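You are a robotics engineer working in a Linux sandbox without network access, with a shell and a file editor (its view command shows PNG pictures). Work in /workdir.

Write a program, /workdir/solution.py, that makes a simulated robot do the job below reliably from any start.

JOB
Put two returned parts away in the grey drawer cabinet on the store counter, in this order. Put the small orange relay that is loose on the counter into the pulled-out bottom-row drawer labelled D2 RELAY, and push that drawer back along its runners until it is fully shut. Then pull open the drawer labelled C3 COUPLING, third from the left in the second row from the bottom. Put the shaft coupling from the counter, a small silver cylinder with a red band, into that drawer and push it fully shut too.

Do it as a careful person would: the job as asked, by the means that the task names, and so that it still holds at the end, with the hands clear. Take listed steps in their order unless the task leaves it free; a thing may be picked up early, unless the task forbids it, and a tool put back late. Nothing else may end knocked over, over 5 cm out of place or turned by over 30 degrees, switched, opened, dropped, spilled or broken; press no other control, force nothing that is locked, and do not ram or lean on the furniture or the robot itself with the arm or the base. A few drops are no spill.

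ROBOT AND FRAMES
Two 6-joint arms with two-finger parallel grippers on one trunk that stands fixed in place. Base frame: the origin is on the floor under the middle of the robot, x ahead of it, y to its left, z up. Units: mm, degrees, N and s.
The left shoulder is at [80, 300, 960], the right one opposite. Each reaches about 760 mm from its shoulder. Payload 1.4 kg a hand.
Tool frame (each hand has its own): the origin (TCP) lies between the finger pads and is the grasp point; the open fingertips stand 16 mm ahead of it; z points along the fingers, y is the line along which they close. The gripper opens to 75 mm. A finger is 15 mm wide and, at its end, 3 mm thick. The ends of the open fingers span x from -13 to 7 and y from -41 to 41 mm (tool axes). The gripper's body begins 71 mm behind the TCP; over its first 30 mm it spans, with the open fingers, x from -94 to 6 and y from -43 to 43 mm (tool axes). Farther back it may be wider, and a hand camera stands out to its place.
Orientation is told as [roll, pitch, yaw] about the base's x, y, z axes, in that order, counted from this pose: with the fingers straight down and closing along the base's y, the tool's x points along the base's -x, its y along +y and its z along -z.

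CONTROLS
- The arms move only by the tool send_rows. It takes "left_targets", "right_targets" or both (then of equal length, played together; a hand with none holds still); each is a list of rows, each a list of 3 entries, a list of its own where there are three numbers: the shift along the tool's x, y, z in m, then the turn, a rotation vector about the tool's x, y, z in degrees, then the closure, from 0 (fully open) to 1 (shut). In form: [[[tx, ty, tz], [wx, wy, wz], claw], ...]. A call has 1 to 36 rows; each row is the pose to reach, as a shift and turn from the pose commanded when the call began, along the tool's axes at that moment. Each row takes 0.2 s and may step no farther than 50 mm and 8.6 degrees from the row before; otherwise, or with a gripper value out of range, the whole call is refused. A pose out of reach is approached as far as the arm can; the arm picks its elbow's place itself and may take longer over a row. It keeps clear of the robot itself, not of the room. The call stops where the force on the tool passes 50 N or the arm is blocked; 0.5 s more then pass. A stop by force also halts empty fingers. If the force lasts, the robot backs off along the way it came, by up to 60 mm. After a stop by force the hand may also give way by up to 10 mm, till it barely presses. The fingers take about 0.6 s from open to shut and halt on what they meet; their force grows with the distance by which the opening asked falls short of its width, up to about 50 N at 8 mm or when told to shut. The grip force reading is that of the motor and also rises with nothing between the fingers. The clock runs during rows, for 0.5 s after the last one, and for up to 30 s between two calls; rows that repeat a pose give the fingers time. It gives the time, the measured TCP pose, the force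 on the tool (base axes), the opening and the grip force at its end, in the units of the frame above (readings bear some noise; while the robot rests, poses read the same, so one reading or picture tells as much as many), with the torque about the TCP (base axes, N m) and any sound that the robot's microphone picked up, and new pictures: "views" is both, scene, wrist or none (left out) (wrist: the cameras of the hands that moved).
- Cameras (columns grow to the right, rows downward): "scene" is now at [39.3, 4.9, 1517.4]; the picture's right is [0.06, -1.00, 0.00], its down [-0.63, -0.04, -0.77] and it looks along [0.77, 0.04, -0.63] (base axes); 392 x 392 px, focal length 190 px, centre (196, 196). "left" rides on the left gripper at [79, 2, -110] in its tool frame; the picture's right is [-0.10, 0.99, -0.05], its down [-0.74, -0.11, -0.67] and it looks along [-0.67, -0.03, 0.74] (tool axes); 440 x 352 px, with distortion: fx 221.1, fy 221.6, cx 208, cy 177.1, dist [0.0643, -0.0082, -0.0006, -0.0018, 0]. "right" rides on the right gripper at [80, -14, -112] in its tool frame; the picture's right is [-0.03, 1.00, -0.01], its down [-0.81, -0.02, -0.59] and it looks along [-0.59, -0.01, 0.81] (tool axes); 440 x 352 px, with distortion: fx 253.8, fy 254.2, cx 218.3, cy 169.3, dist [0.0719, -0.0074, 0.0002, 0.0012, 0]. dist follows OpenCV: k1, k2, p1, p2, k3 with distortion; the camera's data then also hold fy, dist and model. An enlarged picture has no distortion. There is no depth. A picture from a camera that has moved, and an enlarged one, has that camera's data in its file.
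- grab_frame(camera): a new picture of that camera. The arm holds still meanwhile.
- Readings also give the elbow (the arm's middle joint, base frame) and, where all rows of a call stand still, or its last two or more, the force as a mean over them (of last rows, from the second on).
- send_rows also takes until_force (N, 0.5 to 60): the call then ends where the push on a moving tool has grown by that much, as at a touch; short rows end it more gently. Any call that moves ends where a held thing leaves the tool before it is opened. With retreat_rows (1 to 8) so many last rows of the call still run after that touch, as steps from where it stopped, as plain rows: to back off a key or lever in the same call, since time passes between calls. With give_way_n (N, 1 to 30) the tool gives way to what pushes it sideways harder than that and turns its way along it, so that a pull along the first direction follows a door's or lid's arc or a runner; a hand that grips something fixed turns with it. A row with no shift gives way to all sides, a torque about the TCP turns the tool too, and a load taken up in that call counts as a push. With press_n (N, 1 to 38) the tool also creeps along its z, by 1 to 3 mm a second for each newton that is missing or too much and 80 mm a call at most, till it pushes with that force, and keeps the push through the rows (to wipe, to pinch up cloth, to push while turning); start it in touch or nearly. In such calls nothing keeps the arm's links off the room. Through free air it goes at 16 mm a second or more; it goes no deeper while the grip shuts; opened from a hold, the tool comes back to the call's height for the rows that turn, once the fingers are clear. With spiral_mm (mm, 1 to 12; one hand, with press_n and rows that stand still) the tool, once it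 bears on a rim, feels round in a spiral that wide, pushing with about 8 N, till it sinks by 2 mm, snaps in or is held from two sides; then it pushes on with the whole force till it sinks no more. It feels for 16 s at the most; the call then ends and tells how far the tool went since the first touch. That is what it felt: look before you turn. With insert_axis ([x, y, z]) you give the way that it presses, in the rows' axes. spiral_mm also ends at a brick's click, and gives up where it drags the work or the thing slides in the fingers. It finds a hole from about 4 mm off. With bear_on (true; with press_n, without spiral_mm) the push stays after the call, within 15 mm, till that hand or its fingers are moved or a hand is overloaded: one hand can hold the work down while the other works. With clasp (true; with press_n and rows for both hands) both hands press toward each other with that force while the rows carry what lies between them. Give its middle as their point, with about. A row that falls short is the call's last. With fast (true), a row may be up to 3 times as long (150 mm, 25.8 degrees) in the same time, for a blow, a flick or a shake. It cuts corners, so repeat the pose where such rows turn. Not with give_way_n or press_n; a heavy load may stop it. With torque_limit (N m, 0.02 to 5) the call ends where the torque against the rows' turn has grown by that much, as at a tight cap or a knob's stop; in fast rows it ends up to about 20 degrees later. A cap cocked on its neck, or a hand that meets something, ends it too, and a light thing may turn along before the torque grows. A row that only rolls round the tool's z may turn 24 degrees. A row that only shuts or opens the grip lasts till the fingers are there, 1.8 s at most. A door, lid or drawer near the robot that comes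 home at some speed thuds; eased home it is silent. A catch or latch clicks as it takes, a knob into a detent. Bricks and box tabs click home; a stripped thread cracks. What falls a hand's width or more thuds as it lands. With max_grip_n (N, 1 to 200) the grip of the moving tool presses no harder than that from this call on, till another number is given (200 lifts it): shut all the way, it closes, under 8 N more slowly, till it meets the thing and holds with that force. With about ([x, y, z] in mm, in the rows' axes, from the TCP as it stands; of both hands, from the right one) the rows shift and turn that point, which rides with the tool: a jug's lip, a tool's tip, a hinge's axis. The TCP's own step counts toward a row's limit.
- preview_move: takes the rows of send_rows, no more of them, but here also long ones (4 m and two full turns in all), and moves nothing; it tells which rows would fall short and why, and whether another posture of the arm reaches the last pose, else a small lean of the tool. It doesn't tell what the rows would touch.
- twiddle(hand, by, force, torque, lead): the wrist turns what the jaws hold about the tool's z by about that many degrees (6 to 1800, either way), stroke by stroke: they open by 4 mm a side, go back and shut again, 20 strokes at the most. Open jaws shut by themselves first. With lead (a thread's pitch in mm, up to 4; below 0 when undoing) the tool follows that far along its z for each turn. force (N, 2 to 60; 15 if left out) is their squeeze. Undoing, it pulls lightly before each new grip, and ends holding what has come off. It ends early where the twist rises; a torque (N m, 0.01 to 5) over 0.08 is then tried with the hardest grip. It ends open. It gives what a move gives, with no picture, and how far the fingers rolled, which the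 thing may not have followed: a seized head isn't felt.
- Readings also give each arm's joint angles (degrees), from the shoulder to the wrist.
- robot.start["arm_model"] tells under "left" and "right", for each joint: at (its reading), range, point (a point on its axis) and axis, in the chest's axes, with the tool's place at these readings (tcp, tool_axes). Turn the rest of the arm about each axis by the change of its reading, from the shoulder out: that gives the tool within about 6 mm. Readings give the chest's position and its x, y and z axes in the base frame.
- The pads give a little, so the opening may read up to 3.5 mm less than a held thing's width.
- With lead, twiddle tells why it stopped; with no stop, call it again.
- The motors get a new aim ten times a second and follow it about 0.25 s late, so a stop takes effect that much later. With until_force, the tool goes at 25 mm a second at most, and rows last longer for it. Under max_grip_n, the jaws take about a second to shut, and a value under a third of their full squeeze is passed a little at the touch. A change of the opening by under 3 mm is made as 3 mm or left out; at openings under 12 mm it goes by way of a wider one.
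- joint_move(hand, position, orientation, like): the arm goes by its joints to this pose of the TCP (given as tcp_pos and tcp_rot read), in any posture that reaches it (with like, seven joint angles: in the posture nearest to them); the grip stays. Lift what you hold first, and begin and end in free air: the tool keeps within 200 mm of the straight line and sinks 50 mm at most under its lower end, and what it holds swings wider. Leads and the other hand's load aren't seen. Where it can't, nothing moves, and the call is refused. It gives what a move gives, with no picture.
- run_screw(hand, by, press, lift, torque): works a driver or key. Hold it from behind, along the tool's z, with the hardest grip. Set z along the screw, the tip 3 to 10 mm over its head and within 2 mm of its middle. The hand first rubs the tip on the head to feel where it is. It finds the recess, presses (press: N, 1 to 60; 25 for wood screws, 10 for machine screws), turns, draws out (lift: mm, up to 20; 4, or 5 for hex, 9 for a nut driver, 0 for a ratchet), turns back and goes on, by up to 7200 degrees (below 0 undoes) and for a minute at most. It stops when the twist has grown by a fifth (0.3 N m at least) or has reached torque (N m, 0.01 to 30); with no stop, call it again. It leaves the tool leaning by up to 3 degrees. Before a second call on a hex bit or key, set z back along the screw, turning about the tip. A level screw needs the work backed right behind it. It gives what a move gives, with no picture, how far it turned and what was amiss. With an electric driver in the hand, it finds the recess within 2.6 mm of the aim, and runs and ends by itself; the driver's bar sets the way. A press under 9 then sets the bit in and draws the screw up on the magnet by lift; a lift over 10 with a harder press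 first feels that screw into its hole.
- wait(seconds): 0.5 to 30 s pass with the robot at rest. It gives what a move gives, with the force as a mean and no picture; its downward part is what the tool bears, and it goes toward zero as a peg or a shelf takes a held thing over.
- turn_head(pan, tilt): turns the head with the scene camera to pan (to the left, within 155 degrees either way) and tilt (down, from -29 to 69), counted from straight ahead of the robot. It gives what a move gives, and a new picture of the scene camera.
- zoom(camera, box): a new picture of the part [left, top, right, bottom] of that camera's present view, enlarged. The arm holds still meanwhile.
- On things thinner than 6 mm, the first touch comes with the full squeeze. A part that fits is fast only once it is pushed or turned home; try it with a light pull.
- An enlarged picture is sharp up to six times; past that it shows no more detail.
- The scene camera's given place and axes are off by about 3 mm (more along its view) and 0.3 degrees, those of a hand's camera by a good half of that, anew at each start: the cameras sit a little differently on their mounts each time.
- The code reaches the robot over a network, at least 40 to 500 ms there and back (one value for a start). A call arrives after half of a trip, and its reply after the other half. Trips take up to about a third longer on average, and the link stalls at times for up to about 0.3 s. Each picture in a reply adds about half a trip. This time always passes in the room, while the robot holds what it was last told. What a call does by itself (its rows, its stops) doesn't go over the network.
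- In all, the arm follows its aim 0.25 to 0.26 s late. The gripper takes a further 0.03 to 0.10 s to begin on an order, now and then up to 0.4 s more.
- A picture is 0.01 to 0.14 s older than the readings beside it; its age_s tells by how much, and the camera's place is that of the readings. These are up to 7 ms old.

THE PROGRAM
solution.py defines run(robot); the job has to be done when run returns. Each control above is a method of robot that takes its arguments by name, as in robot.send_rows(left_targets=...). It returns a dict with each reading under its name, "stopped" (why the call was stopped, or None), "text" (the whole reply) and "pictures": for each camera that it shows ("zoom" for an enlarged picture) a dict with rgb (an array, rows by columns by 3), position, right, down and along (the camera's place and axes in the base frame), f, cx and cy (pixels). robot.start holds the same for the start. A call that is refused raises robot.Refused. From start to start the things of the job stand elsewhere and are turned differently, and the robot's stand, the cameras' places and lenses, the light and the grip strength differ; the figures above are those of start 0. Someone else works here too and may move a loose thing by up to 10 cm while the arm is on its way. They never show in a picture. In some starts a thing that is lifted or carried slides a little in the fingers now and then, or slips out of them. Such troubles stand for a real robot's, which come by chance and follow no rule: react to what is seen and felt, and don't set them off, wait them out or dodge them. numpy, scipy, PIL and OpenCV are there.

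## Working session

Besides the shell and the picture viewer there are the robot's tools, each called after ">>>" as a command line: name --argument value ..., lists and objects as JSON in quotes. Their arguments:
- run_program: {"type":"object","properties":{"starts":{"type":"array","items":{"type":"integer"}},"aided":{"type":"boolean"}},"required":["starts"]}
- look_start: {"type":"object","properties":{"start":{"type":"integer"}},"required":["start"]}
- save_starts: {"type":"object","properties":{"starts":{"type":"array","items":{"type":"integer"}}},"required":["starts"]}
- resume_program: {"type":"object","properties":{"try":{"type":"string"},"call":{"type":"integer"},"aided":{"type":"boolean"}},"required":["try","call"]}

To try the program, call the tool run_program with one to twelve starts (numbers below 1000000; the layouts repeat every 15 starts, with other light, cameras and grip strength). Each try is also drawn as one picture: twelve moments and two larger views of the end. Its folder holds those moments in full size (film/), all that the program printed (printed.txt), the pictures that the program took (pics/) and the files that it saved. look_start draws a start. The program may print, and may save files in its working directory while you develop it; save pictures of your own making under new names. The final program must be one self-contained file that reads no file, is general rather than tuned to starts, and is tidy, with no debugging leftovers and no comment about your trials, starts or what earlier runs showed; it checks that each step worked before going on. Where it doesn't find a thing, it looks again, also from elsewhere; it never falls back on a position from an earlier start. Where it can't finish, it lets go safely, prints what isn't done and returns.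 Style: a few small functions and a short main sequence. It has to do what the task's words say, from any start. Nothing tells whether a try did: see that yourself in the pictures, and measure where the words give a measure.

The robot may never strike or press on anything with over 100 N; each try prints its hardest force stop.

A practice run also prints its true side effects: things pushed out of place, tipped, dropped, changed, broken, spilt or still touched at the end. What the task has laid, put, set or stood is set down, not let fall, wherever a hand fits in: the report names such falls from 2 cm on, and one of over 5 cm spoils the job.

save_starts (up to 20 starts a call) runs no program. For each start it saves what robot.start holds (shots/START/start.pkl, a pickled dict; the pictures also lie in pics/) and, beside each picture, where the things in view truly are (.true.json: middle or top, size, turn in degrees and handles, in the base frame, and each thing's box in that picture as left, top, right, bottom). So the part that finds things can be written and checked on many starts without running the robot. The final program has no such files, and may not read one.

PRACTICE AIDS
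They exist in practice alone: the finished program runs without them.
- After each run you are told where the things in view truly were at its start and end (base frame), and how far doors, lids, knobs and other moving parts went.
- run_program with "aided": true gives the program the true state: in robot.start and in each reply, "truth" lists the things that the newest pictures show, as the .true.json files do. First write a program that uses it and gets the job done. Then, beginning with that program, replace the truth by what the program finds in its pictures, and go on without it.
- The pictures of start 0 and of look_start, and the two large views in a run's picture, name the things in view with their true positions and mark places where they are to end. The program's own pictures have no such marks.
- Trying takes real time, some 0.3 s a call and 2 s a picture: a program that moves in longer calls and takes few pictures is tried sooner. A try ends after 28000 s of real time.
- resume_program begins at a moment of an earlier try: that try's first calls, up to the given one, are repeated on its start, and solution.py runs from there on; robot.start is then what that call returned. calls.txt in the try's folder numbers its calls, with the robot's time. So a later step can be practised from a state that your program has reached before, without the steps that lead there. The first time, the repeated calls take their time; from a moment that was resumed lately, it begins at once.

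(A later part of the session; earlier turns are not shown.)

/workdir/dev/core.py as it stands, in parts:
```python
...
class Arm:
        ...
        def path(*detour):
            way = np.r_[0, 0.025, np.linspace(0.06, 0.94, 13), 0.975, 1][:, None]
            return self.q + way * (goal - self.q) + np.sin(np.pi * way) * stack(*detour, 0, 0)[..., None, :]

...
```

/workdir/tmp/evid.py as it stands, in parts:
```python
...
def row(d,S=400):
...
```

>>> resume_program --try "022_start3016" --call 137

```text
start 3016: the program ran to its end; ended at 316 s after 3 calls; force stops 0; side effects: none; picture: runs/025_start3016/film.png
truly, at the start (base frame, mm): timer relay middle [536.0, -132.0, 827.0], turned 8.0 degrees; electrics cabinet drawer d-two middle [636.0, -23.0, 852.0], slid to 141.0 (shut 0.0, open 141.0); electrics cabinet drawer c-three middle [771.0, -167.0, 961.0], slid to 0.0 (shut 0.0, open 141.0); shaft coupling middle [462.0, -162.0, 826.0], turned -8.0 degrees; issue card middle [441.0, 250.0, 809.0], turned -88.0 degrees; pre-inked stamp middle [482.0, 441.0, 842.0], turned -92.0 degrees; electrics cabinet drawer d-four middle [765.0, -305.0, 852.0], slid to 0.0 (shut 0.0, open 141.0); electrics cabinet drawer c-four middle [765.0, -305.0, 961.0], slid to -0.0 (shut 0.0, open 141.0); camera cable middle [628.0, -594.0, 813.0]; fittings cabinet drawer d-four middle [788.0, 307.0, 850.0], slid to 0.0 (shut 0.0, open 144.0); fittings cabinet drawer c-four middle [788.0, 307.0, 956.0], slid to 0.0 (shut 0.0, open 144.0); electrics cabinet drawer d-three middle [771.0, -167.0, 852.0], slid to 0.0 (shut 0.0, open 141.0); electrics cabinet drawer b-four middle [765.0, -305.0, 1070.0], slid to 0.0 (shut 0.0, open 141.0); fittings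 cabinet drawer d-three middle [794.0, 451.0, 850.0], slid to 0.0 (shut 0.0, open 144.0); fittings cabinet drawer b-four middle [788.0, 307.0, 1062.0], slid to 0.0 (shut 0.0, open 144.0); fittings cabinet drawer c-three middle [794.0, 451.0, 956.0], slid to 0.0 (shut 0.0, open 144.0)
truly, at the end (base frame, mm): electrics cabinet drawer d-two middle [777.0, -29.0, 852.0], slid to -0.0 (shut 0.0, open 141.0); electrics cabinet drawer c-three middle [630.0, -161.0, 961.0], slid to 140.9 (shut 0.0, open 141.0); shaft coupling middle [606.0, -153.0, 954.0], turned -33.0 degrees; electrics cabinet drawer c-three floor top [632.0, -161.0, 936.0], turned -92.0 degrees; shaft coupling middle [632.0, -133.0, 954.0], turned 3.0 degrees; shaft coupling middle [630.0, -190.0, 954.0], turned 2.0 degrees; electrics cabinet drawer b-three middle [771.0, -167.0, 1070.0], slid to 0.0 (shut 0.0, open 141.0); electrics cabinet drawer a-three middle [771.0, -167.0, 1179.0], slid to 0.0 (shut 0.0, open 141.0); electrics cabinet drawer b-two middle [777.0, -29.0, 1070.0], slid to 0.0 (shut 0.0, open 141.0); electrics cabinet drawer a-two middle [777.0, -29.0, 1179.0], slid to 0.0 (shut 0.0, open 141.0); electrics cabinet drawer b-four middle [765.0, -305.0, 1070.0], slid to 0.0 (shut 0.0, open 141.0); electrics cabinet drawer c-two middle [777.0, -29.0, 961.0], slid to 0.0 (shut 0.0, open 141.0); electrics cabinet drawer a-four middle [765.0, -305.0, 1179.0], slid to 0.0 (shut 0.0, open 141.0); electrics cabinet drawer c-four middle [765.0, -305.0, 961.0], slid to -0.0 (shut 0.0, open 141.0); electrics cabinet drawer b-one middle [783.0, 109.0, 1070.0], slid to 0.0 (shut 0.0, open 141.0); electrics cabinet drawer a-one middle [783.0, 109.0, 1179.0], slid to 0.0 (shut 0.0, open 141.0)
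truly, parts that move: electrics cabinet drawer d-two slides from 0 (shut) to 141 (open) mm: 141 at the start, -0 to 141 on the way, -0 at the end; electrics cabinet drawer c-three slides from 0 (shut) to 141 (open) mm: 0 at the start, 0 to 140.9 on the way, 140.9 at the end; electrics cabinet drawer d-four slides from 0 (shut) to 141 (open) mm: 0 at the start, 0 to 0 on the way, 0 at the end; electrics cabinet drawer c-four slides from 0 (shut) to 141 (open) mm: -0 at the start, -0 to -0 on the way, -0 at the end; fittings cabinet drawer d-four slides from 0 (shut) to 144 (open) mm: 0 at the start, 0 to 0 on the way, 0 at the end; fittings cabinet drawer c-four slides from 0 (shut) to 144 (open) mm: 0 at the start, 0 to 0 on the way, 0 at the end; electrics cabinet drawer d-three slides from 0 (shut) to 141 (open) mm: 0 at the start, 0 to 0 on the way, 0 at the end; electrics cabinet drawer b-four slides from 0 (shut) to 141 (open) mm: 0 at the start, 0 to 0 on the way, 0 at the end
[  27.72275644   43.52596982  -54.86398937   65.75152034  -23.34193311
 -109.23376553] 158.16641236734088
```

>>> resume_program --try "022_start3096" --call 147

```text
start 3096: the program ran to its end; ended at 398 s after 3 calls; force stops 0; side effects: none; picture: runs/026_start3096/film.png
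truly, at the start (base frame, mm): timer relay middle [177.0, -584.0, 947.0], turned -24.0 degrees; electrics cabinet drawer d-two middle [215.0, -784.0, 976.0], slid to 167.1 (shut 0.0, open 167.0); electrics cabinet drawer c-three middle [80.0, -964.0, 1101.0], slid to 0.0 (shut 0.0, open 167.0); shaft coupling middle [21.0, -671.0, 945.0], turned -70.0 degrees; issue card middle [484.0, -545.0, 927.0], turned -171.0 degrees; pre-inked stamp middle [704.0, -576.0, 964.0], turned -175.0 degrees
truly, at the end (base frame, mm): electrics cabinet drawer d-two middle [230.0, -951.0, 976.0], slid to -0.0 (shut 0.0, open 167.0); electrics cabinet drawer c-three middle [65.0, -798.0, 1101.0], slid to 167.1 (shut 0.0, open 167.0); shaft coupling middle [78.0, -844.0, 1092.0], turned -108.0 degrees; electrics cabinet drawer c-three floor top [65.0, -800.0, 1073.0], turned -175.0 degrees; shaft coupling middle [95.0, -797.0, 1092.0], turned -79.0 degrees; shaft coupling middle [33.0, -803.0, 1092.0], turned -80.0 degrees; electrics cabinet drawer b-three middle [80.0, -964.0, 1226.0], slid to 0.0 (shut 0.0, open 167.0); electrics cabinet drawer a-three middle [80.0, -964.0, 1350.0], slid to 0.0 (shut 0.0, open 167.0); plug-in relay middle [197.0, -964.0, 1218.0], turned -102.0 degrees; electrics cabinet drawer b-two middle [230.0, -951.0, 1226.0], slid to 0.0 (shut 0.0, open 167.0); electrics cabinet drawer a-two middle [230.0, -951.0, 1350.0], slid to 0.0 (shut 0.0, open 167.0); electrics cabinet drawer b-four middle [-71.0, -978.0, 1226.0], slid to 0.0 (shut 0.0, open 167.0); electrics cabinet drawer c-two middle [230.0, -951.0, 1101.0], slid to 0.0 (shut 0.0, open 167.0); belt pulley middle [239.0, -938.0, 1085.0], turned -127.0 degrees; electrics cabinet drawer a-four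 middle [-71.0, -978.0, 1350.0], slid to 0.0 (shut 0.0, open 167.0); electrics cabinet drawer c-four middle [-71.0, -978.0, 1101.0], slid to 0.0 (shut 0.0, open 167.0)
truly, parts that move: electrics cabinet drawer d-two slides from 0 (shut) to 167 (open) mm: 167.1 at the start, -0 to 167.1 on the way, -0 at the end; electrics cabinet drawer c-three slides from 0 (shut) to 167 (open) mm: 0 at the start, 0 to 167.1 on the way, 167.1 at the end; electrics cabinet drawer b-three slides from 0 (shut) to 167 (open) mm: 0 at the start, 0 to 0 on the way, 0 at the end; electrics cabinet drawer c-two slides from 0 (shut) to 167 (open) mm: 0 at the start, 0 to 0 on the way, 0 at the end; electrics cabinet drawer c-four slides from 0 (shut) to 167 (open) mm: 0 at the start, 0 to 0 on the way, 0 at the end; electrics cabinet drawer b-two slides from 0 (shut) to 167 (open) mm: 0 at the start, 0 to 0 on the way, 0 at the end; electrics cabinet drawer b-four slides from 0 (shut) to 167 (open) mm: 0 at the start, 0 to 0 on the way, 0 at the end; electrics cabinet drawer d-three slides from 0 (shut) to 167 (open) mm: 0 at the start, 0 to 0 on the way, 0 at the end
[ -73.40940709   21.86194736  -54.99436532   77.94336302  -26.46287765
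 -109.78685236] 300.57750661022874
```

```bash
cd /workdir && cp tmp/solution_final_022.py solution.py && cmp solution.py runs/022_start3016/solution.py && echo restored
```

```text
restored
```

>>> run_program --starts '[3128,3144,3160,3176,3192,3208,3224]'

```text
start 3128: the program ran to its end; ended at 382 s after 173 calls; force stops 0; side effects: shaft coupling was let fall 3 cm into its place; picture: runs/027_start3128/film.png
truly, at the start (base frame, mm): timer relay middle [460.0, -109.0, 830.0], turned 122.0 degrees; electrics cabinet drawer d-two middle [608.0, -40.0, 856.0], slid to 141.4 (shut 0.0, open 141.0); electrics cabinet drawer c-three middle [739.0, -188.0, 967.0], slid to 0.0 (shut 0.0, open 141.0); shaft coupling middle [380.0, -183.0, 831.0], turned 4.0 degrees; issue card middle [425.0, 237.0, 812.0], turned -90.0 degrees; pre-inked stamp middle [412.0, 430.0, 846.0], turned -94.0 degrees; electrics cabinet drawer d-four middle [729.0, -325.0, 856.0], slid to 0.0 (shut 0.0, open 141.0); electrics cabinet drawer c-four middle [729.0, -325.0, 967.0], slid to 0.0 (shut 0.0, open 141.0); electrics cabinet drawer d-three middle [739.0, -188.0, 856.0], slid to 0.0 (shut 0.0, open 141.0); plug-in relay middle [612.0, -13.0, 850.0], turned -8.0 degrees; fittings cabinet drawer d-four middle [772.0, 283.0, 854.0], slid to 0.0 (shut 0.0, open 144.0); fittings cabinet drawer c-four middle [772.0, 283.0, 959.0], slid to 0.0 (shut 0.0, open 144.0); electrics cabinet drawer b-four middle [729.0, -325.0, 1079.0], slid to 0.0 (shut 0.0, open 141.0); fittings cabinet drawer d-three middle [783.0, 426.0, 854.0], slid to 0.0 (shut 0.0, open 144.0); electrics cabinet drawer b-three middle [739.0, -188.0, 1079.0], slid to 0.0 (shut 0.0, open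 141.0); fittings cabinet drawer c-three middle [783.0, 426.0, 959.0], slid to 0.0 (shut 0.0, open 144.0)
truly, at the end (base frame, mm): timer relay middle [777.0, -55.0, 850.0], turned -174.0 degrees; electrics cabinet drawer d-two middle [749.0, -51.0, 856.0], slid to 0.0 (shut 0.0, open 141.0); electrics cabinet drawer c-three middle [739.0, -188.0, 967.0], slid to -0.0 (shut 0.0, open 141.0); pre-inked stamp middle [412.0, 430.0, 846.0], turned -94.0 degrees; issue card middle [425.0, 237.0, 812.0], turned -90.0 degrees
truly, parts that move: electrics cabinet drawer d-two slides from 0 (shut) to 141 (open) mm: 141.4 at the start, -0 to 141.4 on the way, 0 at the end; electrics cabinet drawer c-three slides from 0 (shut) to 141 (open) mm: 0 at the start, 0 to 141.4 on the way, -0 at the end; electrics cabinet drawer d-four slides from 0 (shut) to 141 (open) mm: 0 at the start, 0 to 0 on the way, 0 at the end; electrics cabinet drawer c-four slides from 0 (shut) to 141 (open) mm: 0 at the start, 0 to 0 on the way, 0 at the end; electrics cabinet drawer d-three slides from 0 (shut) to 141 (open) mm: 0 at the start, 0 to 0 on the way, 0 at the end; fittings cabinet drawer d-four slides from 0 (shut) to 144 (open) mm: 0 at the start, 0 to 0 on the way, 0 at the end; fittings cabinet drawer c-four slides from 0 (shut) to 144 (open) mm: 0 at the start, 0 to 0 on the way, 0 at the end; electrics cabinet drawer b-four slides from 0 (shut) to 141 (open) mm: 0 at the start, 0 to 0 on the way, 0 at the end

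start 3144: the program ran to its end; ended at 403 s after 176 calls; force stops 0; side effects: none; picture: runs/027_start3144/film.png
truly, at the start (base frame, mm): timer relay middle [290.0, -159.0, 820.0], turned 72.0 degrees; electrics cabinet drawer d-two middle [579.0, -75.0, 842.0], slid to 129.5 (shut 0.0, open 138.0); electrics cabinet drawer c-three middle [699.0, -225.0, 941.0], slid to 0.0 (shut 0.0, open 138.0); shaft coupling middle [349.0, -184.0, 819.0], turned -13.0 degrees; pre-inked stamp middle [365.0, 399.0, 836.0], turned -94.0 degrees; issue card middle [385.0, 208.0, 803.0], turned -90.0 degrees; electrics cabinet drawer d-four middle [689.0, -366.0, 842.0], slid to 0.0 (shut 0.0, open 138.0); electrics cabinet drawer c-four middle [689.0, -366.0, 941.0], slid to 0.0 (shut 0.0, open 138.0); electrics cabinet drawer d-three middle [699.0, -225.0, 842.0], slid to 0.0 (shut 0.0, open 138.0); fittings cabinet drawer d-four middle [728.0, 255.0, 844.0], slid to 0.0 (shut 0.0, open 142.0); electrics cabinet drawer b-four middle [689.0, -366.0, 1040.0], slid to 0.0 (shut 0.0, open 138.0); fittings cabinet drawer c-four middle [728.0, 255.0, 948.0], slid to 0.0 (shut 0.0, open 142.0); electrics cabinet drawer b-three middle [699.0, -225.0, 1040.0], slid to 0.0 (shut 0.0, open 138.0); fittings cabinet drawer d-three middle [738.0, 397.0, 844.0], slid to 0.0 (shut 0.0, open 142.0); fittings cabinet drawer c-three middle [738.0, 397.0, 948.0], slid to 0.0 (shut 0.0, open 142.0); fittings cabinet drawer b-four middle [728.0, 255.0, 1052.0], slid to 0.0 (shut 0.0, open 142.0)
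truly, at the end (base frame, mm): electrics cabinet drawer d-two middle [709.0, -84.0, 842.0], slid to -0.0 (shut 0.0, open 138.0); electrics cabinet drawer c-three middle [699.0, -225.0, 941.0], slid to -0.0 (shut 0.0, open 138.0); shaft coupling middle [727.0, -229.0, 936.0], turned -53.0 degrees; pre-inked stamp middle [365.0, 399.0, 836.0], turned -94.0 degrees; issue card middle [385.0, 208.0, 803.0], turned -90.0 degrees; electrics cabinet drawer a-four middle [689.0, -366.0, 1139.0], slid to 0.0 (shut 0.0, open 138.0); electrics cabinet drawer b-four middle [689.0, -366.0, 1040.0], slid to 0.0 (shut 0.0, open 138.0)
truly, parts that move: electrics cabinet drawer d-two slides from 0 (shut) to 138 (open) mm: 129.5 at the start, -0 to 129.5 on the way, -0 at the end; electrics cabinet drawer c-three slides from 0 (shut) to 138 (open) mm: 0 at the start, 0 to 138.2 on the way, -0 at the end; electrics cabinet drawer d-four slides from 0 (shut) to 138 (open) mm: 0 at the start, 0 to 0 on the way, 0 at the end; electrics cabinet drawer c-four slides from 0 (shut) to 138 (open) mm: 0 at the start, 0 to 0 on the way, 0 at the end; electrics cabinet drawer d-three slides from 0 (shut) to 138 (open) mm: 0 at the start, 0 to 0 on the way, 0 at the end; fittings cabinet drawer d-four slides from 0 (shut) to 142 (open) mm: 0 at the start, 0 to 0 on the way, 0 at the end; electrics cabinet drawer b-four slides from 0 (shut) to 138 (open) mm: 0 at the start, 0 to 0 on the way, 0 at the end; fittings cabinet drawer c-four slides from 0 (shut) to 142 (open) mm: 0 at the start, 0 to 0 on the way, 0 at the end

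start 3160: the program ran to its end; ended at 343 s after 178 calls; force stops 0; side effects: none; picture: runs/027_start3160/film.png
truly, at the start (base frame, mm): timer relay middle [437.0, 271.0, 795.0], turned 172.0 degrees; electrics cabinet drawer d-two middle [534.0, 369.0, 821.0], slid to 132.7 (shut 0.0, open 140.0); electrics cabinet drawer c-three middle [731.0, 334.0, 931.0], slid to 0.0 (shut 0.0, open 140.0); shaft coupling middle [527.0, 223.0, 793.0], turned 57.0 degrees; issue card middle [206.0, 467.0, 777.0], turned -48.0 degrees; electrics cabinet drawer c-two middle [638.0, 451.0, 931.0], slid to 0.0 (shut 0.0, open 140.0); electrics cabinet drawer d-one middle [545.0, 569.0, 821.0], slid to 0.0 (shut 0.0, open 140.0); electrics cabinet drawer b-two middle [638.0, 451.0, 1041.0], slid to 0.0 (shut 0.0, open 140.0); electrics cabinet drawer d-three middle [731.0, 334.0, 821.0], slid to 0.0 (shut 0.0, open 140.0); electrics cabinet drawer b-one middle [545.0, 569.0, 1041.0], slid to 0.0 (shut 0.0, open 140.0); electrics cabinet drawer b-three middle [731.0, 334.0, 1041.0], slid to 0.0 (shut 0.0, open 140.0); electrics cabinet drawer a-two middle [638.0, 451.0, 1151.0], slid to 0.0 (shut 0.0, open 140.0); electrics cabinet drawer a-one middle [545.0, 569.0, 1151.0], slid to 0.0 (shut 0.0, open 140.0); fittings cabinet drawer c-four middle [422.0, 727.0, 919.0], slid to 0.0 (shut 0.0, open 139.0); electrics cabinet drawer a-three middle [731.0, 334.0, 1151.0], slid to 0.0 (shut 0.0, open 140.0); fittings cabinet drawer d-four middle [422.0, 727.0, 817.0], slid to 0.0 (shut 0.0, open 139.0)
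truly, at the end (base frame, mm): electrics cabinet drawer d-two middle [638.0, 451.0, 821.0], slid to -0.0 (shut 0.0, open 140.0); electrics cabinet drawer c-three middle [731.0, 334.0, 931.0], slid to -0.0 (shut 0.0, open 140.0); shaft coupling middle [753.0, 349.0, 922.0], turned 59.0 degrees; electrics cabinet drawer a-one middle [545.0, 569.0, 1151.0], slid to 0.0 (shut 0.0, open 140.0); electrics cabinet drawer b-one middle [545.0, 569.0, 1041.0], slid to 0.0 (shut 0.0, open 140.0); fittings cabinet drawer a-four middle [422.0, 727.0, 1122.0], slid to 0.0 (shut 0.0, open 139.0); fittings cabinet drawer b-four middle [422.0, 727.0, 1021.0], slid to 0.0 (shut 0.0, open 139.0); electrics cabinet drawer c-one middle [545.0, 569.0, 931.0], slid to 0.0 (shut 0.0, open 140.0); electrics cabinet drawer a-two middle [638.0, 451.0, 1151.0], slid to 0.0 (shut 0.0, open 140.0); issue card middle [206.0, 467.0, 777.0], turned -48.0 degrees; electrics cabinet drawer b-two middle [638.0, 451.0, 1041.0], slid to 0.0 (shut 0.0, open 140.0); fittings cabinet drawer c-four middle [422.0, 727.0, 919.0], slid to 0.0 (shut 0.0, open 139.0); fittings cabinet drawer a-three middle [336.0, 835.0, 1122.0], slid to 0.0 (shut 0.0, open 139.0); electrics cabinet drawer c-two middle [638.0, 451.0, 931.0], slid to 0.0 (shut 0.0, open 140.0); pre-inked stamp middle [155.0, 662.0, 809.0], turned -52.0 degrees; electrics cabinet drawer d-one middle [545.0, 569.0, 821.0], slid to 0.0 (shut 0.0, open 140.0)
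truly, parts that move: electrics cabinet drawer d-two slides from 0 (shut) to 140 (open) mm: 132.7 at the start, -0 to 132.8 on the way, -0 at the end; electrics cabinet drawer c-three slides from 0 (shut) to 140 (open) mm: 0 at the start, 0 to 140.2 on the way, -0 at the end; electrics cabinet drawer c-two slides from 0 (shut) to 140 (open) mm: 0 at the start, 0 to 0 on the way, 0 at the end; electrics cabinet drawer d-one slides from 0 (shut) to 140 (open) mm: 0 at the start, 0 to 0 on the way, 0 at the end; electrics cabinet drawer b-two slides from 0 (shut) to 140 (open) mm: 0 at the start, 0 to 0 on the way, 0 at the end; electrics cabinet drawer d-three slides from 0 (shut) to 140 (open) mm: 0 at the start, 0 to 0 on the way, 0 at the end; electrics cabinet drawer b-one slides from 0 (shut) to 140 (open) mm: 0 at the start, 0 to 0 on the way, 0 at the end; electrics cabinet drawer b-three slides from 0 (shut) to 140 (open) mm: 0 at the start, 0 to 0 on the way, 0 at the end

start 3176: the program ran to its end; ended at 418 s after 176 calls; force stops 0; side effects: shaft coupling was let fall 3 cm into its place; picture: runs/027_start3176/film.png
truly, at the start (base frame, mm): timer relay middle [466.0, 99.0, 915.0], turned 14.0 degrees; electrics cabinet drawer d-two middle [684.0, 166.0, 942.0], slid to 144.6 (shut 0.0, open 148.0); electrics cabinet drawer c-three middle [845.0, 36.0, 1060.0], slid to 0.0 (shut 0.0, open 148.0); shaft coupling middle [565.0, -7.0, 913.0], turned -13.0 degrees; issue card middle [409.0, 420.0, 896.0], turned -79.0 degrees; pre-inked stamp middle [477.0, 641.0, 932.0], turned -83.0 degrees
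truly, at the end (base frame, mm): timer relay middle [872.0, 188.0, 936.0], turned -47.0 degrees; electrics cabinet drawer d-two middle [828.0, 183.0, 942.0], slid to -0.0 (shut 0.0, open 148.0); electrics cabinet drawer c-three middle [845.0, 36.0, 1060.0], slid to -0.0 (shut 0.0, open 148.0); shaft coupling middle [897.0, 73.0, 1051.0], turned -9.0 degrees; issue card middle [409.0, 420.0, 896.0], turned -79.0 degrees; pre-inked stamp middle [477.0, 641.0, 932.0], turned -83.0 degrees
truly, parts that move: electrics cabinet drawer d-two slides from 0 (shut) to 148 (open) mm: 144.6 at the start, -0 to 144.6 on the way, -0 at the end; electrics cabinet drawer c-three slides from 0 (shut) to 148 (open) mm: 0 at the start, 0 to 147.9 on the way, -0 at the end; electrics cabinet drawer b-one slides from 0 (shut) to 148 (open) mm: 0 at the start, 0 to 0 on the way, 0 at the end; electrics cabinet drawer b-two slides from 0 (shut) to 148 (open) mm: 0 at the start, 0 to 0 on the way, 0 at the end; electrics cabinet drawer c-one slides from 0 (shut) to 148 (open) mm: 0 at the start, 0 to 0 on the way, 0 at the end; electrics cabinet drawer c-two slides from 0 (shut) to 148 (open) mm: 0 at the start, 0 to 0 on the way, 0 at the end; electrics cabinet drawer a-one slides from 0 (shut) to 148 (open) mm: -0 at the start, -0 to -0 on the way, -0 at the end; electrics cabinet drawer a-two slides from 0 (shut) to 148 (open) mm: 0 at the start, 0 to 0 on the way, 0 at the end

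start 3192: the program ran to its end; ended at 503 s after 201 calls; force stops 0; side effects: none; picture: runs/027_start3192/film.png
truly, at the start (base frame, mm): timer relay middle [391.0, -51.0, 810.0], turned -9.0 degrees; electrics cabinet drawer d-two middle [606.0, -34.0, 833.0], slid to 137.3 (shut 0.0, open 149.0); electrics cabinet drawer c-three middle [728.0, -196.0, 934.0], slid to 0.0 (shut 0.0, open 149.0); shaft coupling middle [511.0, -153.0, 810.0], turned -6.0 degrees; issue card middle [445.0, 264.0, 793.0], turned -92.0 degrees; pre-inked stamp middle [543.0, 443.0, 825.0], turned -96.0 degrees; plug-in relay middle [604.0, -64.0, 828.0], turned -11.0 degrees; electrics cabinet drawer c-four middle [713.0, -344.0, 934.0], slid to 0.0 (shut 0.0, open 149.0); electrics cabinet drawer d-four middle [713.0, -344.0, 833.0], slid to 0.0 (shut 0.0, open 149.0); electrics cabinet drawer d-three middle [728.0, -196.0, 833.0], slid to 0.0 (shut 0.0, open 149.0); electrics cabinet drawer b-four middle [713.0, -344.0, 1035.0], slid to 0.0 (shut 0.0, open 149.0); camera cable middle [603.0, -585.0, 797.0]; plug-in relay middle [611.0, -4.0, 828.0], turned -10.0 degrees; electrics cabinet drawer b-three middle [728.0, -196.0, 1035.0], slid to 0.0 (shut 0.0, open 149.0); fittings cabinet drawer c-four middle [786.0, 301.0, 937.0], slid to 0.0 (shut 0.0, open 141.0); fittings cabinet drawer d-four middle [786.0, 301.0, 834.0], slid to 0.0 (shut 0.0, open 141.0)
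truly, at the end (base frame, mm): timer relay middle [763.0, -48.0, 828.0], turned 0.0 degrees; electrics cabinet drawer d-two middle [742.0, -47.0, 833.0], slid to -0.0 (shut 0.0, open 149.0); electrics cabinet drawer c-three middle [728.0, -196.0, 934.0], slid to -0.0 (shut 0.0, open 149.0); shaft coupling middle [750.0, -196.0, 929.0], turned -27.0 degrees; issue card middle [445.0, 264.0, 793.0], turned -92.0 degrees; pre-inked stamp middle [543.0, 443.0, 825.0], turned -96.0 degrees; electrics cabinet drawer a-four middle [713.0, -344.0, 1136.0], slid to 0.0 (shut 0.0, open 149.0)
truly, parts that move: electrics cabinet drawer d-two slides from 0 (shut) to 149 (open) mm: 137.3 at the start, -0 to 137.3 on the way, -0 at the end; electrics cabinet drawer c-three slides from 0 (shut) to 149 (open) mm: 0 at the start, 0 to 148.8 on the way, -0 at the end; electrics cabinet drawer c-four slides from 0 (shut) to 149 (open) mm: 0 at the start, 0 to 0 on the way, 0 at the end; electrics cabinet drawer d-four slides from 0 (shut) to 149 (open) mm: 0 at the start, 0 to 0 on the way, 0 at the end; electrics cabinet drawer d-three slides from 0 (shut) to 149 (open) mm: 0 at the start, 0 to 0 on the way, 0 at the end; electrics cabinet drawer b-four slides from 0 (shut) to 149 (open) mm: 0 at the start, 0 to 0 on the way, 0 at the end; electrics cabinet drawer b-three slides from 0 (shut) to 149 (open) mm: 0 at the start, 0 to 0 on the way, 0 at the end; fittings cabinet drawer c-four slides from 0 (shut) to 141 (open) mm: 0 at the start, 0 to 0 on the way, 0 at the end
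Trying again: the relay is no longer where it was seen.

start 3208: the program ran to its end; ended at 389 s after 198 calls; force stops 0; side effects: none; picture: runs/027_start3208/film.png
truly, at the start (base frame, mm): timer relay middle [400.0, -30.0, 831.0], turned -76.0 degrees; electrics cabinet drawer d-two middle [652.0, -21.0, 854.0], slid to 139.1 (shut 0.0, open 151.0); electrics cabinet drawer c-three middle [779.0, -170.0, 957.0], slid to 0.0 (shut 0.0, open 151.0); shaft coupling middle [435.0, -155.0, 830.0], turned 7.0 degrees; issue card middle [477.0, 260.0, 813.0], turned -91.0 degrees; pre-inked stamp middle [459.0, 454.0, 847.0], turned -95.0 degrees; plug-in relay middle [650.0, -49.0, 849.0], turned -10.0 degrees; electrics cabinet drawer d-four middle [768.0, -309.0, 854.0], slid to 0.0 (shut 0.0, open 151.0); electrics cabinet drawer c-four middle [768.0, -309.0, 957.0], slid to -0.0 (shut 0.0, open 151.0); plug-in relay middle [656.0, 7.0, 849.0], turned -9.0 degrees; electrics cabinet drawer d-three middle [779.0, -170.0, 854.0], slid to 0.0 (shut 0.0, open 151.0); electrics cabinet drawer b-four middle [768.0, -309.0, 1060.0], slid to 0.0 (shut 0.0, open 151.0); fittings cabinet drawer d-four middle [825.0, 304.0, 855.0], slid to 0.0 (shut 0.0, open 144.0); fittings cabinet drawer c-four middle [825.0, 304.0, 960.0], slid to 0.0 (shut 0.0, open 144.0); electrics cabinet drawer b-three middle [779.0, -170.0, 1060.0], slid to 0.0 (shut 0.0, open 151.0)
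truly, at the end (base frame, mm): timer relay middle [820.0, -34.0, 849.0], turned 175.0 degrees; electrics cabinet drawer d-two middle [790.0, -32.0, 854.0], slid to 0.0 (shut 0.0, open 151.0); electrics cabinet drawer c-three middle [779.0, -170.0, 957.0], slid to -0.0 (shut 0.0, open 151.0); shaft coupling middle [801.0, -176.0, 950.0], turned -21.0 degrees; pre-inked stamp middle [459.0, 454.0, 847.0], turned -95.0 degrees; issue card middle [477.0, 260.0, 813.0], turned -91.0 degrees
truly, parts that move: electrics cabinet drawer d-two slides from 0 (shut) to 151 (open) mm: 139.1 at the start, 0 to 139.1 on the way, 0 at the end; electrics cabinet drawer c-three slides from 0 (shut) to 151 (open) mm: 0 at the start, 0 to 151 on the way, -0 at the end; electrics cabinet drawer d-four slides from 0 (shut) to 151 (open) mm: 0 at the start, 0 to 0 on the way, 0 at the end; electrics cabinet drawer c-four slides from 0 (shut) to 151 (open) mm: -0 at the start, -0 to -0 on the way, -0 at the end; electrics cabinet drawer d-three slides from 0 (shut) to 151 (open) mm: 0 at the start, 0 to 0 on the way, 0 at the end; electrics cabinet drawer b-four slides from 0 (shut) to 151 (open) mm: 0 at the start, 0 to 0 on the way, 0 at the end; fittings cabinet drawer d-four slides from 0 (shut) to 144 (open) mm: 0 at the start, 0 to 0 on the way, 0 at the end; fittings cabinet drawer c-four slides from 0 (shut) to 144 (open) mm: 0 at the start, 0 to 0 on the way, 0 at the end
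Trying again: the relay is no longer where it was seen.

start 3224: the program ran to its end; ended at 417 s after 179 calls; force stops 0; side effects: timer relay was let fall 2 cm into its place; picture: runs/027_start3224/film.png
truly, at the start (base frame, mm): timer relay middle [360.0, -116.0, 817.0], turned -36.0 degrees; electrics cabinet drawer d-two middle [585.0, -25.0, 843.0], slid to 129.9 (shut 0.0, open 140.0); electrics cabinet drawer c-three middle [713.0, -165.0, 952.0], slid to 0.0 (shut 0.0, open 140.0); shaft coupling middle [311.0, -152.0, 815.0], turned 16.0 degrees; issue card middle [381.0, 241.0, 800.0], turned -87.0 degrees; pre-inked stamp middle [309.0, 430.0, 832.0], turned -91.0 degrees; electrics cabinet drawer d-four middle [710.0, -303.0, 843.0], slid to 0.0 (shut 0.0, open 140.0); electrics cabinet drawer c-four middle [710.0, -303.0, 952.0], slid to 0.0 (shut 0.0, open 140.0); fittings cabinet drawer d-four middle [719.0, 306.0, 840.0], slid to 0.0 (shut 0.0, open 141.0); fittings cabinet drawer c-four middle [719.0, 306.0, 944.0], slid to 0.0 (shut 0.0, open 141.0); electrics cabinet drawer d-three middle [713.0, -165.0, 843.0], slid to 0.0 (shut 0.0, open 140.0); plug-in relay middle [587.0, 3.0, 836.0], turned -5.0 degrees; electrics cabinet drawer b-four middle [710.0, -303.0, 1061.0], slid to 0.0 (shut 0.0, open 140.0); camera cable middle [623.0, -570.0, 804.0]; fittings cabinet drawer b-four middle [719.0, 306.0, 1048.0], slid to 0.0 (shut 0.0, open 141.0); fittings cabinet drawer d-three middle [721.0, 447.0, 840.0], slid to 0.0 (shut 0.0, open 141.0)
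truly, at the end (base frame, mm): timer relay middle [746.0, -40.0, 836.0], turned -69.0 degrees; electrics cabinet drawer d-two middle [715.0, -27.0, 843.0], slid to -0.0 (shut 0.0, open 140.0); electrics cabinet drawer c-three middle [713.0, -165.0, 952.0], slid to -0.0 (shut 0.0, open 140.0); shaft coupling middle [743.0, -168.0, 943.0], turned -33.0 degrees; pre-inked stamp middle [309.0, 430.0, 832.0], turned -91.0 degrees; issue card middle [381.0, 241.0, 800.0], turned -87.0 degrees; fittings cabinet drawer a-three middle [721.0, 447.0, 1151.0], slid to 0.0 (shut 0.0, open 141.0); electrics cabinet drawer b-four middle [710.0, -303.0, 1061.0], slid to 0.0 (shut 0.0, open 140.0); electrics cabinet drawer a-four middle [710.0, -303.0, 1169.0], slid to 0.0 (shut 0.0, open 140.0); fittings cabinet drawer b-three middle [721.0, 447.0, 1048.0], slid to 0.0 (shut 0.0, open 141.0)
truly, parts that move: electrics cabinet drawer d-two slides from 0 (shut) to 140 (open) mm: 129.9 at the start, -0 to 129.9 on the way, -0 at the end; electrics cabinet drawer c-three slides from 0 (shut) to 140 (open) mm: 0 at the start, 0 to 140.2 on the way, -0 at the end; electrics cabinet drawer d-four slides from 0 (shut) to 140 (open) mm: 0 at the start, 0 to 0 on the way, 0 at the end; electrics cabinet drawer c-four slides from 0 (shut) to 140 (open) mm: 0 at the start, 0 to 0 on the way, 0 at the end; fittings cabinet drawer d-four slides from 0 (shut) to 141 (open) mm: 0 at the start, 0 to 0 on the way, 0 at the end; fittings cabinet drawer c-four slides from 0 (shut) to 141 (open) mm: 0 at the start, 0 to 0 on the way, 0 at the end; electrics cabinet drawer d-three slides from 0 (shut) to 140 (open) mm: 0 at the start, 0 to 0 on the way, 0 at the end; electrics cabinet drawer b-four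 slides from 0 (shut) to 140 (open) mm: 0 at the start, 0 to 0 on the way, 0 at the end
```

```bash
cd /workdir && cat > tmp/evid2.py <<'EOF'
import sys
sys.path.insert(0,'tmp')
from evid import *
S=400
items=sys.argv[2:]
n=min(4,len(items)*2)
tiles=[]
for it in items:
    d,k=it.split(':'); r=row(d)
    a,b=(r[0],r[2]) if k=='r' else (r[-4],r[-2])
    ImageDraw.Draw(b).text((4,S-20),it,fill='red'); tiles+=[a,b]
im=Image.new('RGB',(S*n,S*((len(tiles)+n-1)//n)))
for i,t in enumerate(tiles): im.paste(t,(i%n*S,i//n*S))
im.save(sys.argv[1])
EOF
python3 tmp/evid2.py tmp/ev2.png runs/027_start3144:r runs/027_start3160:r runs/022_start3016:r runs/022_start3096:r
```

```text
(no output)
```

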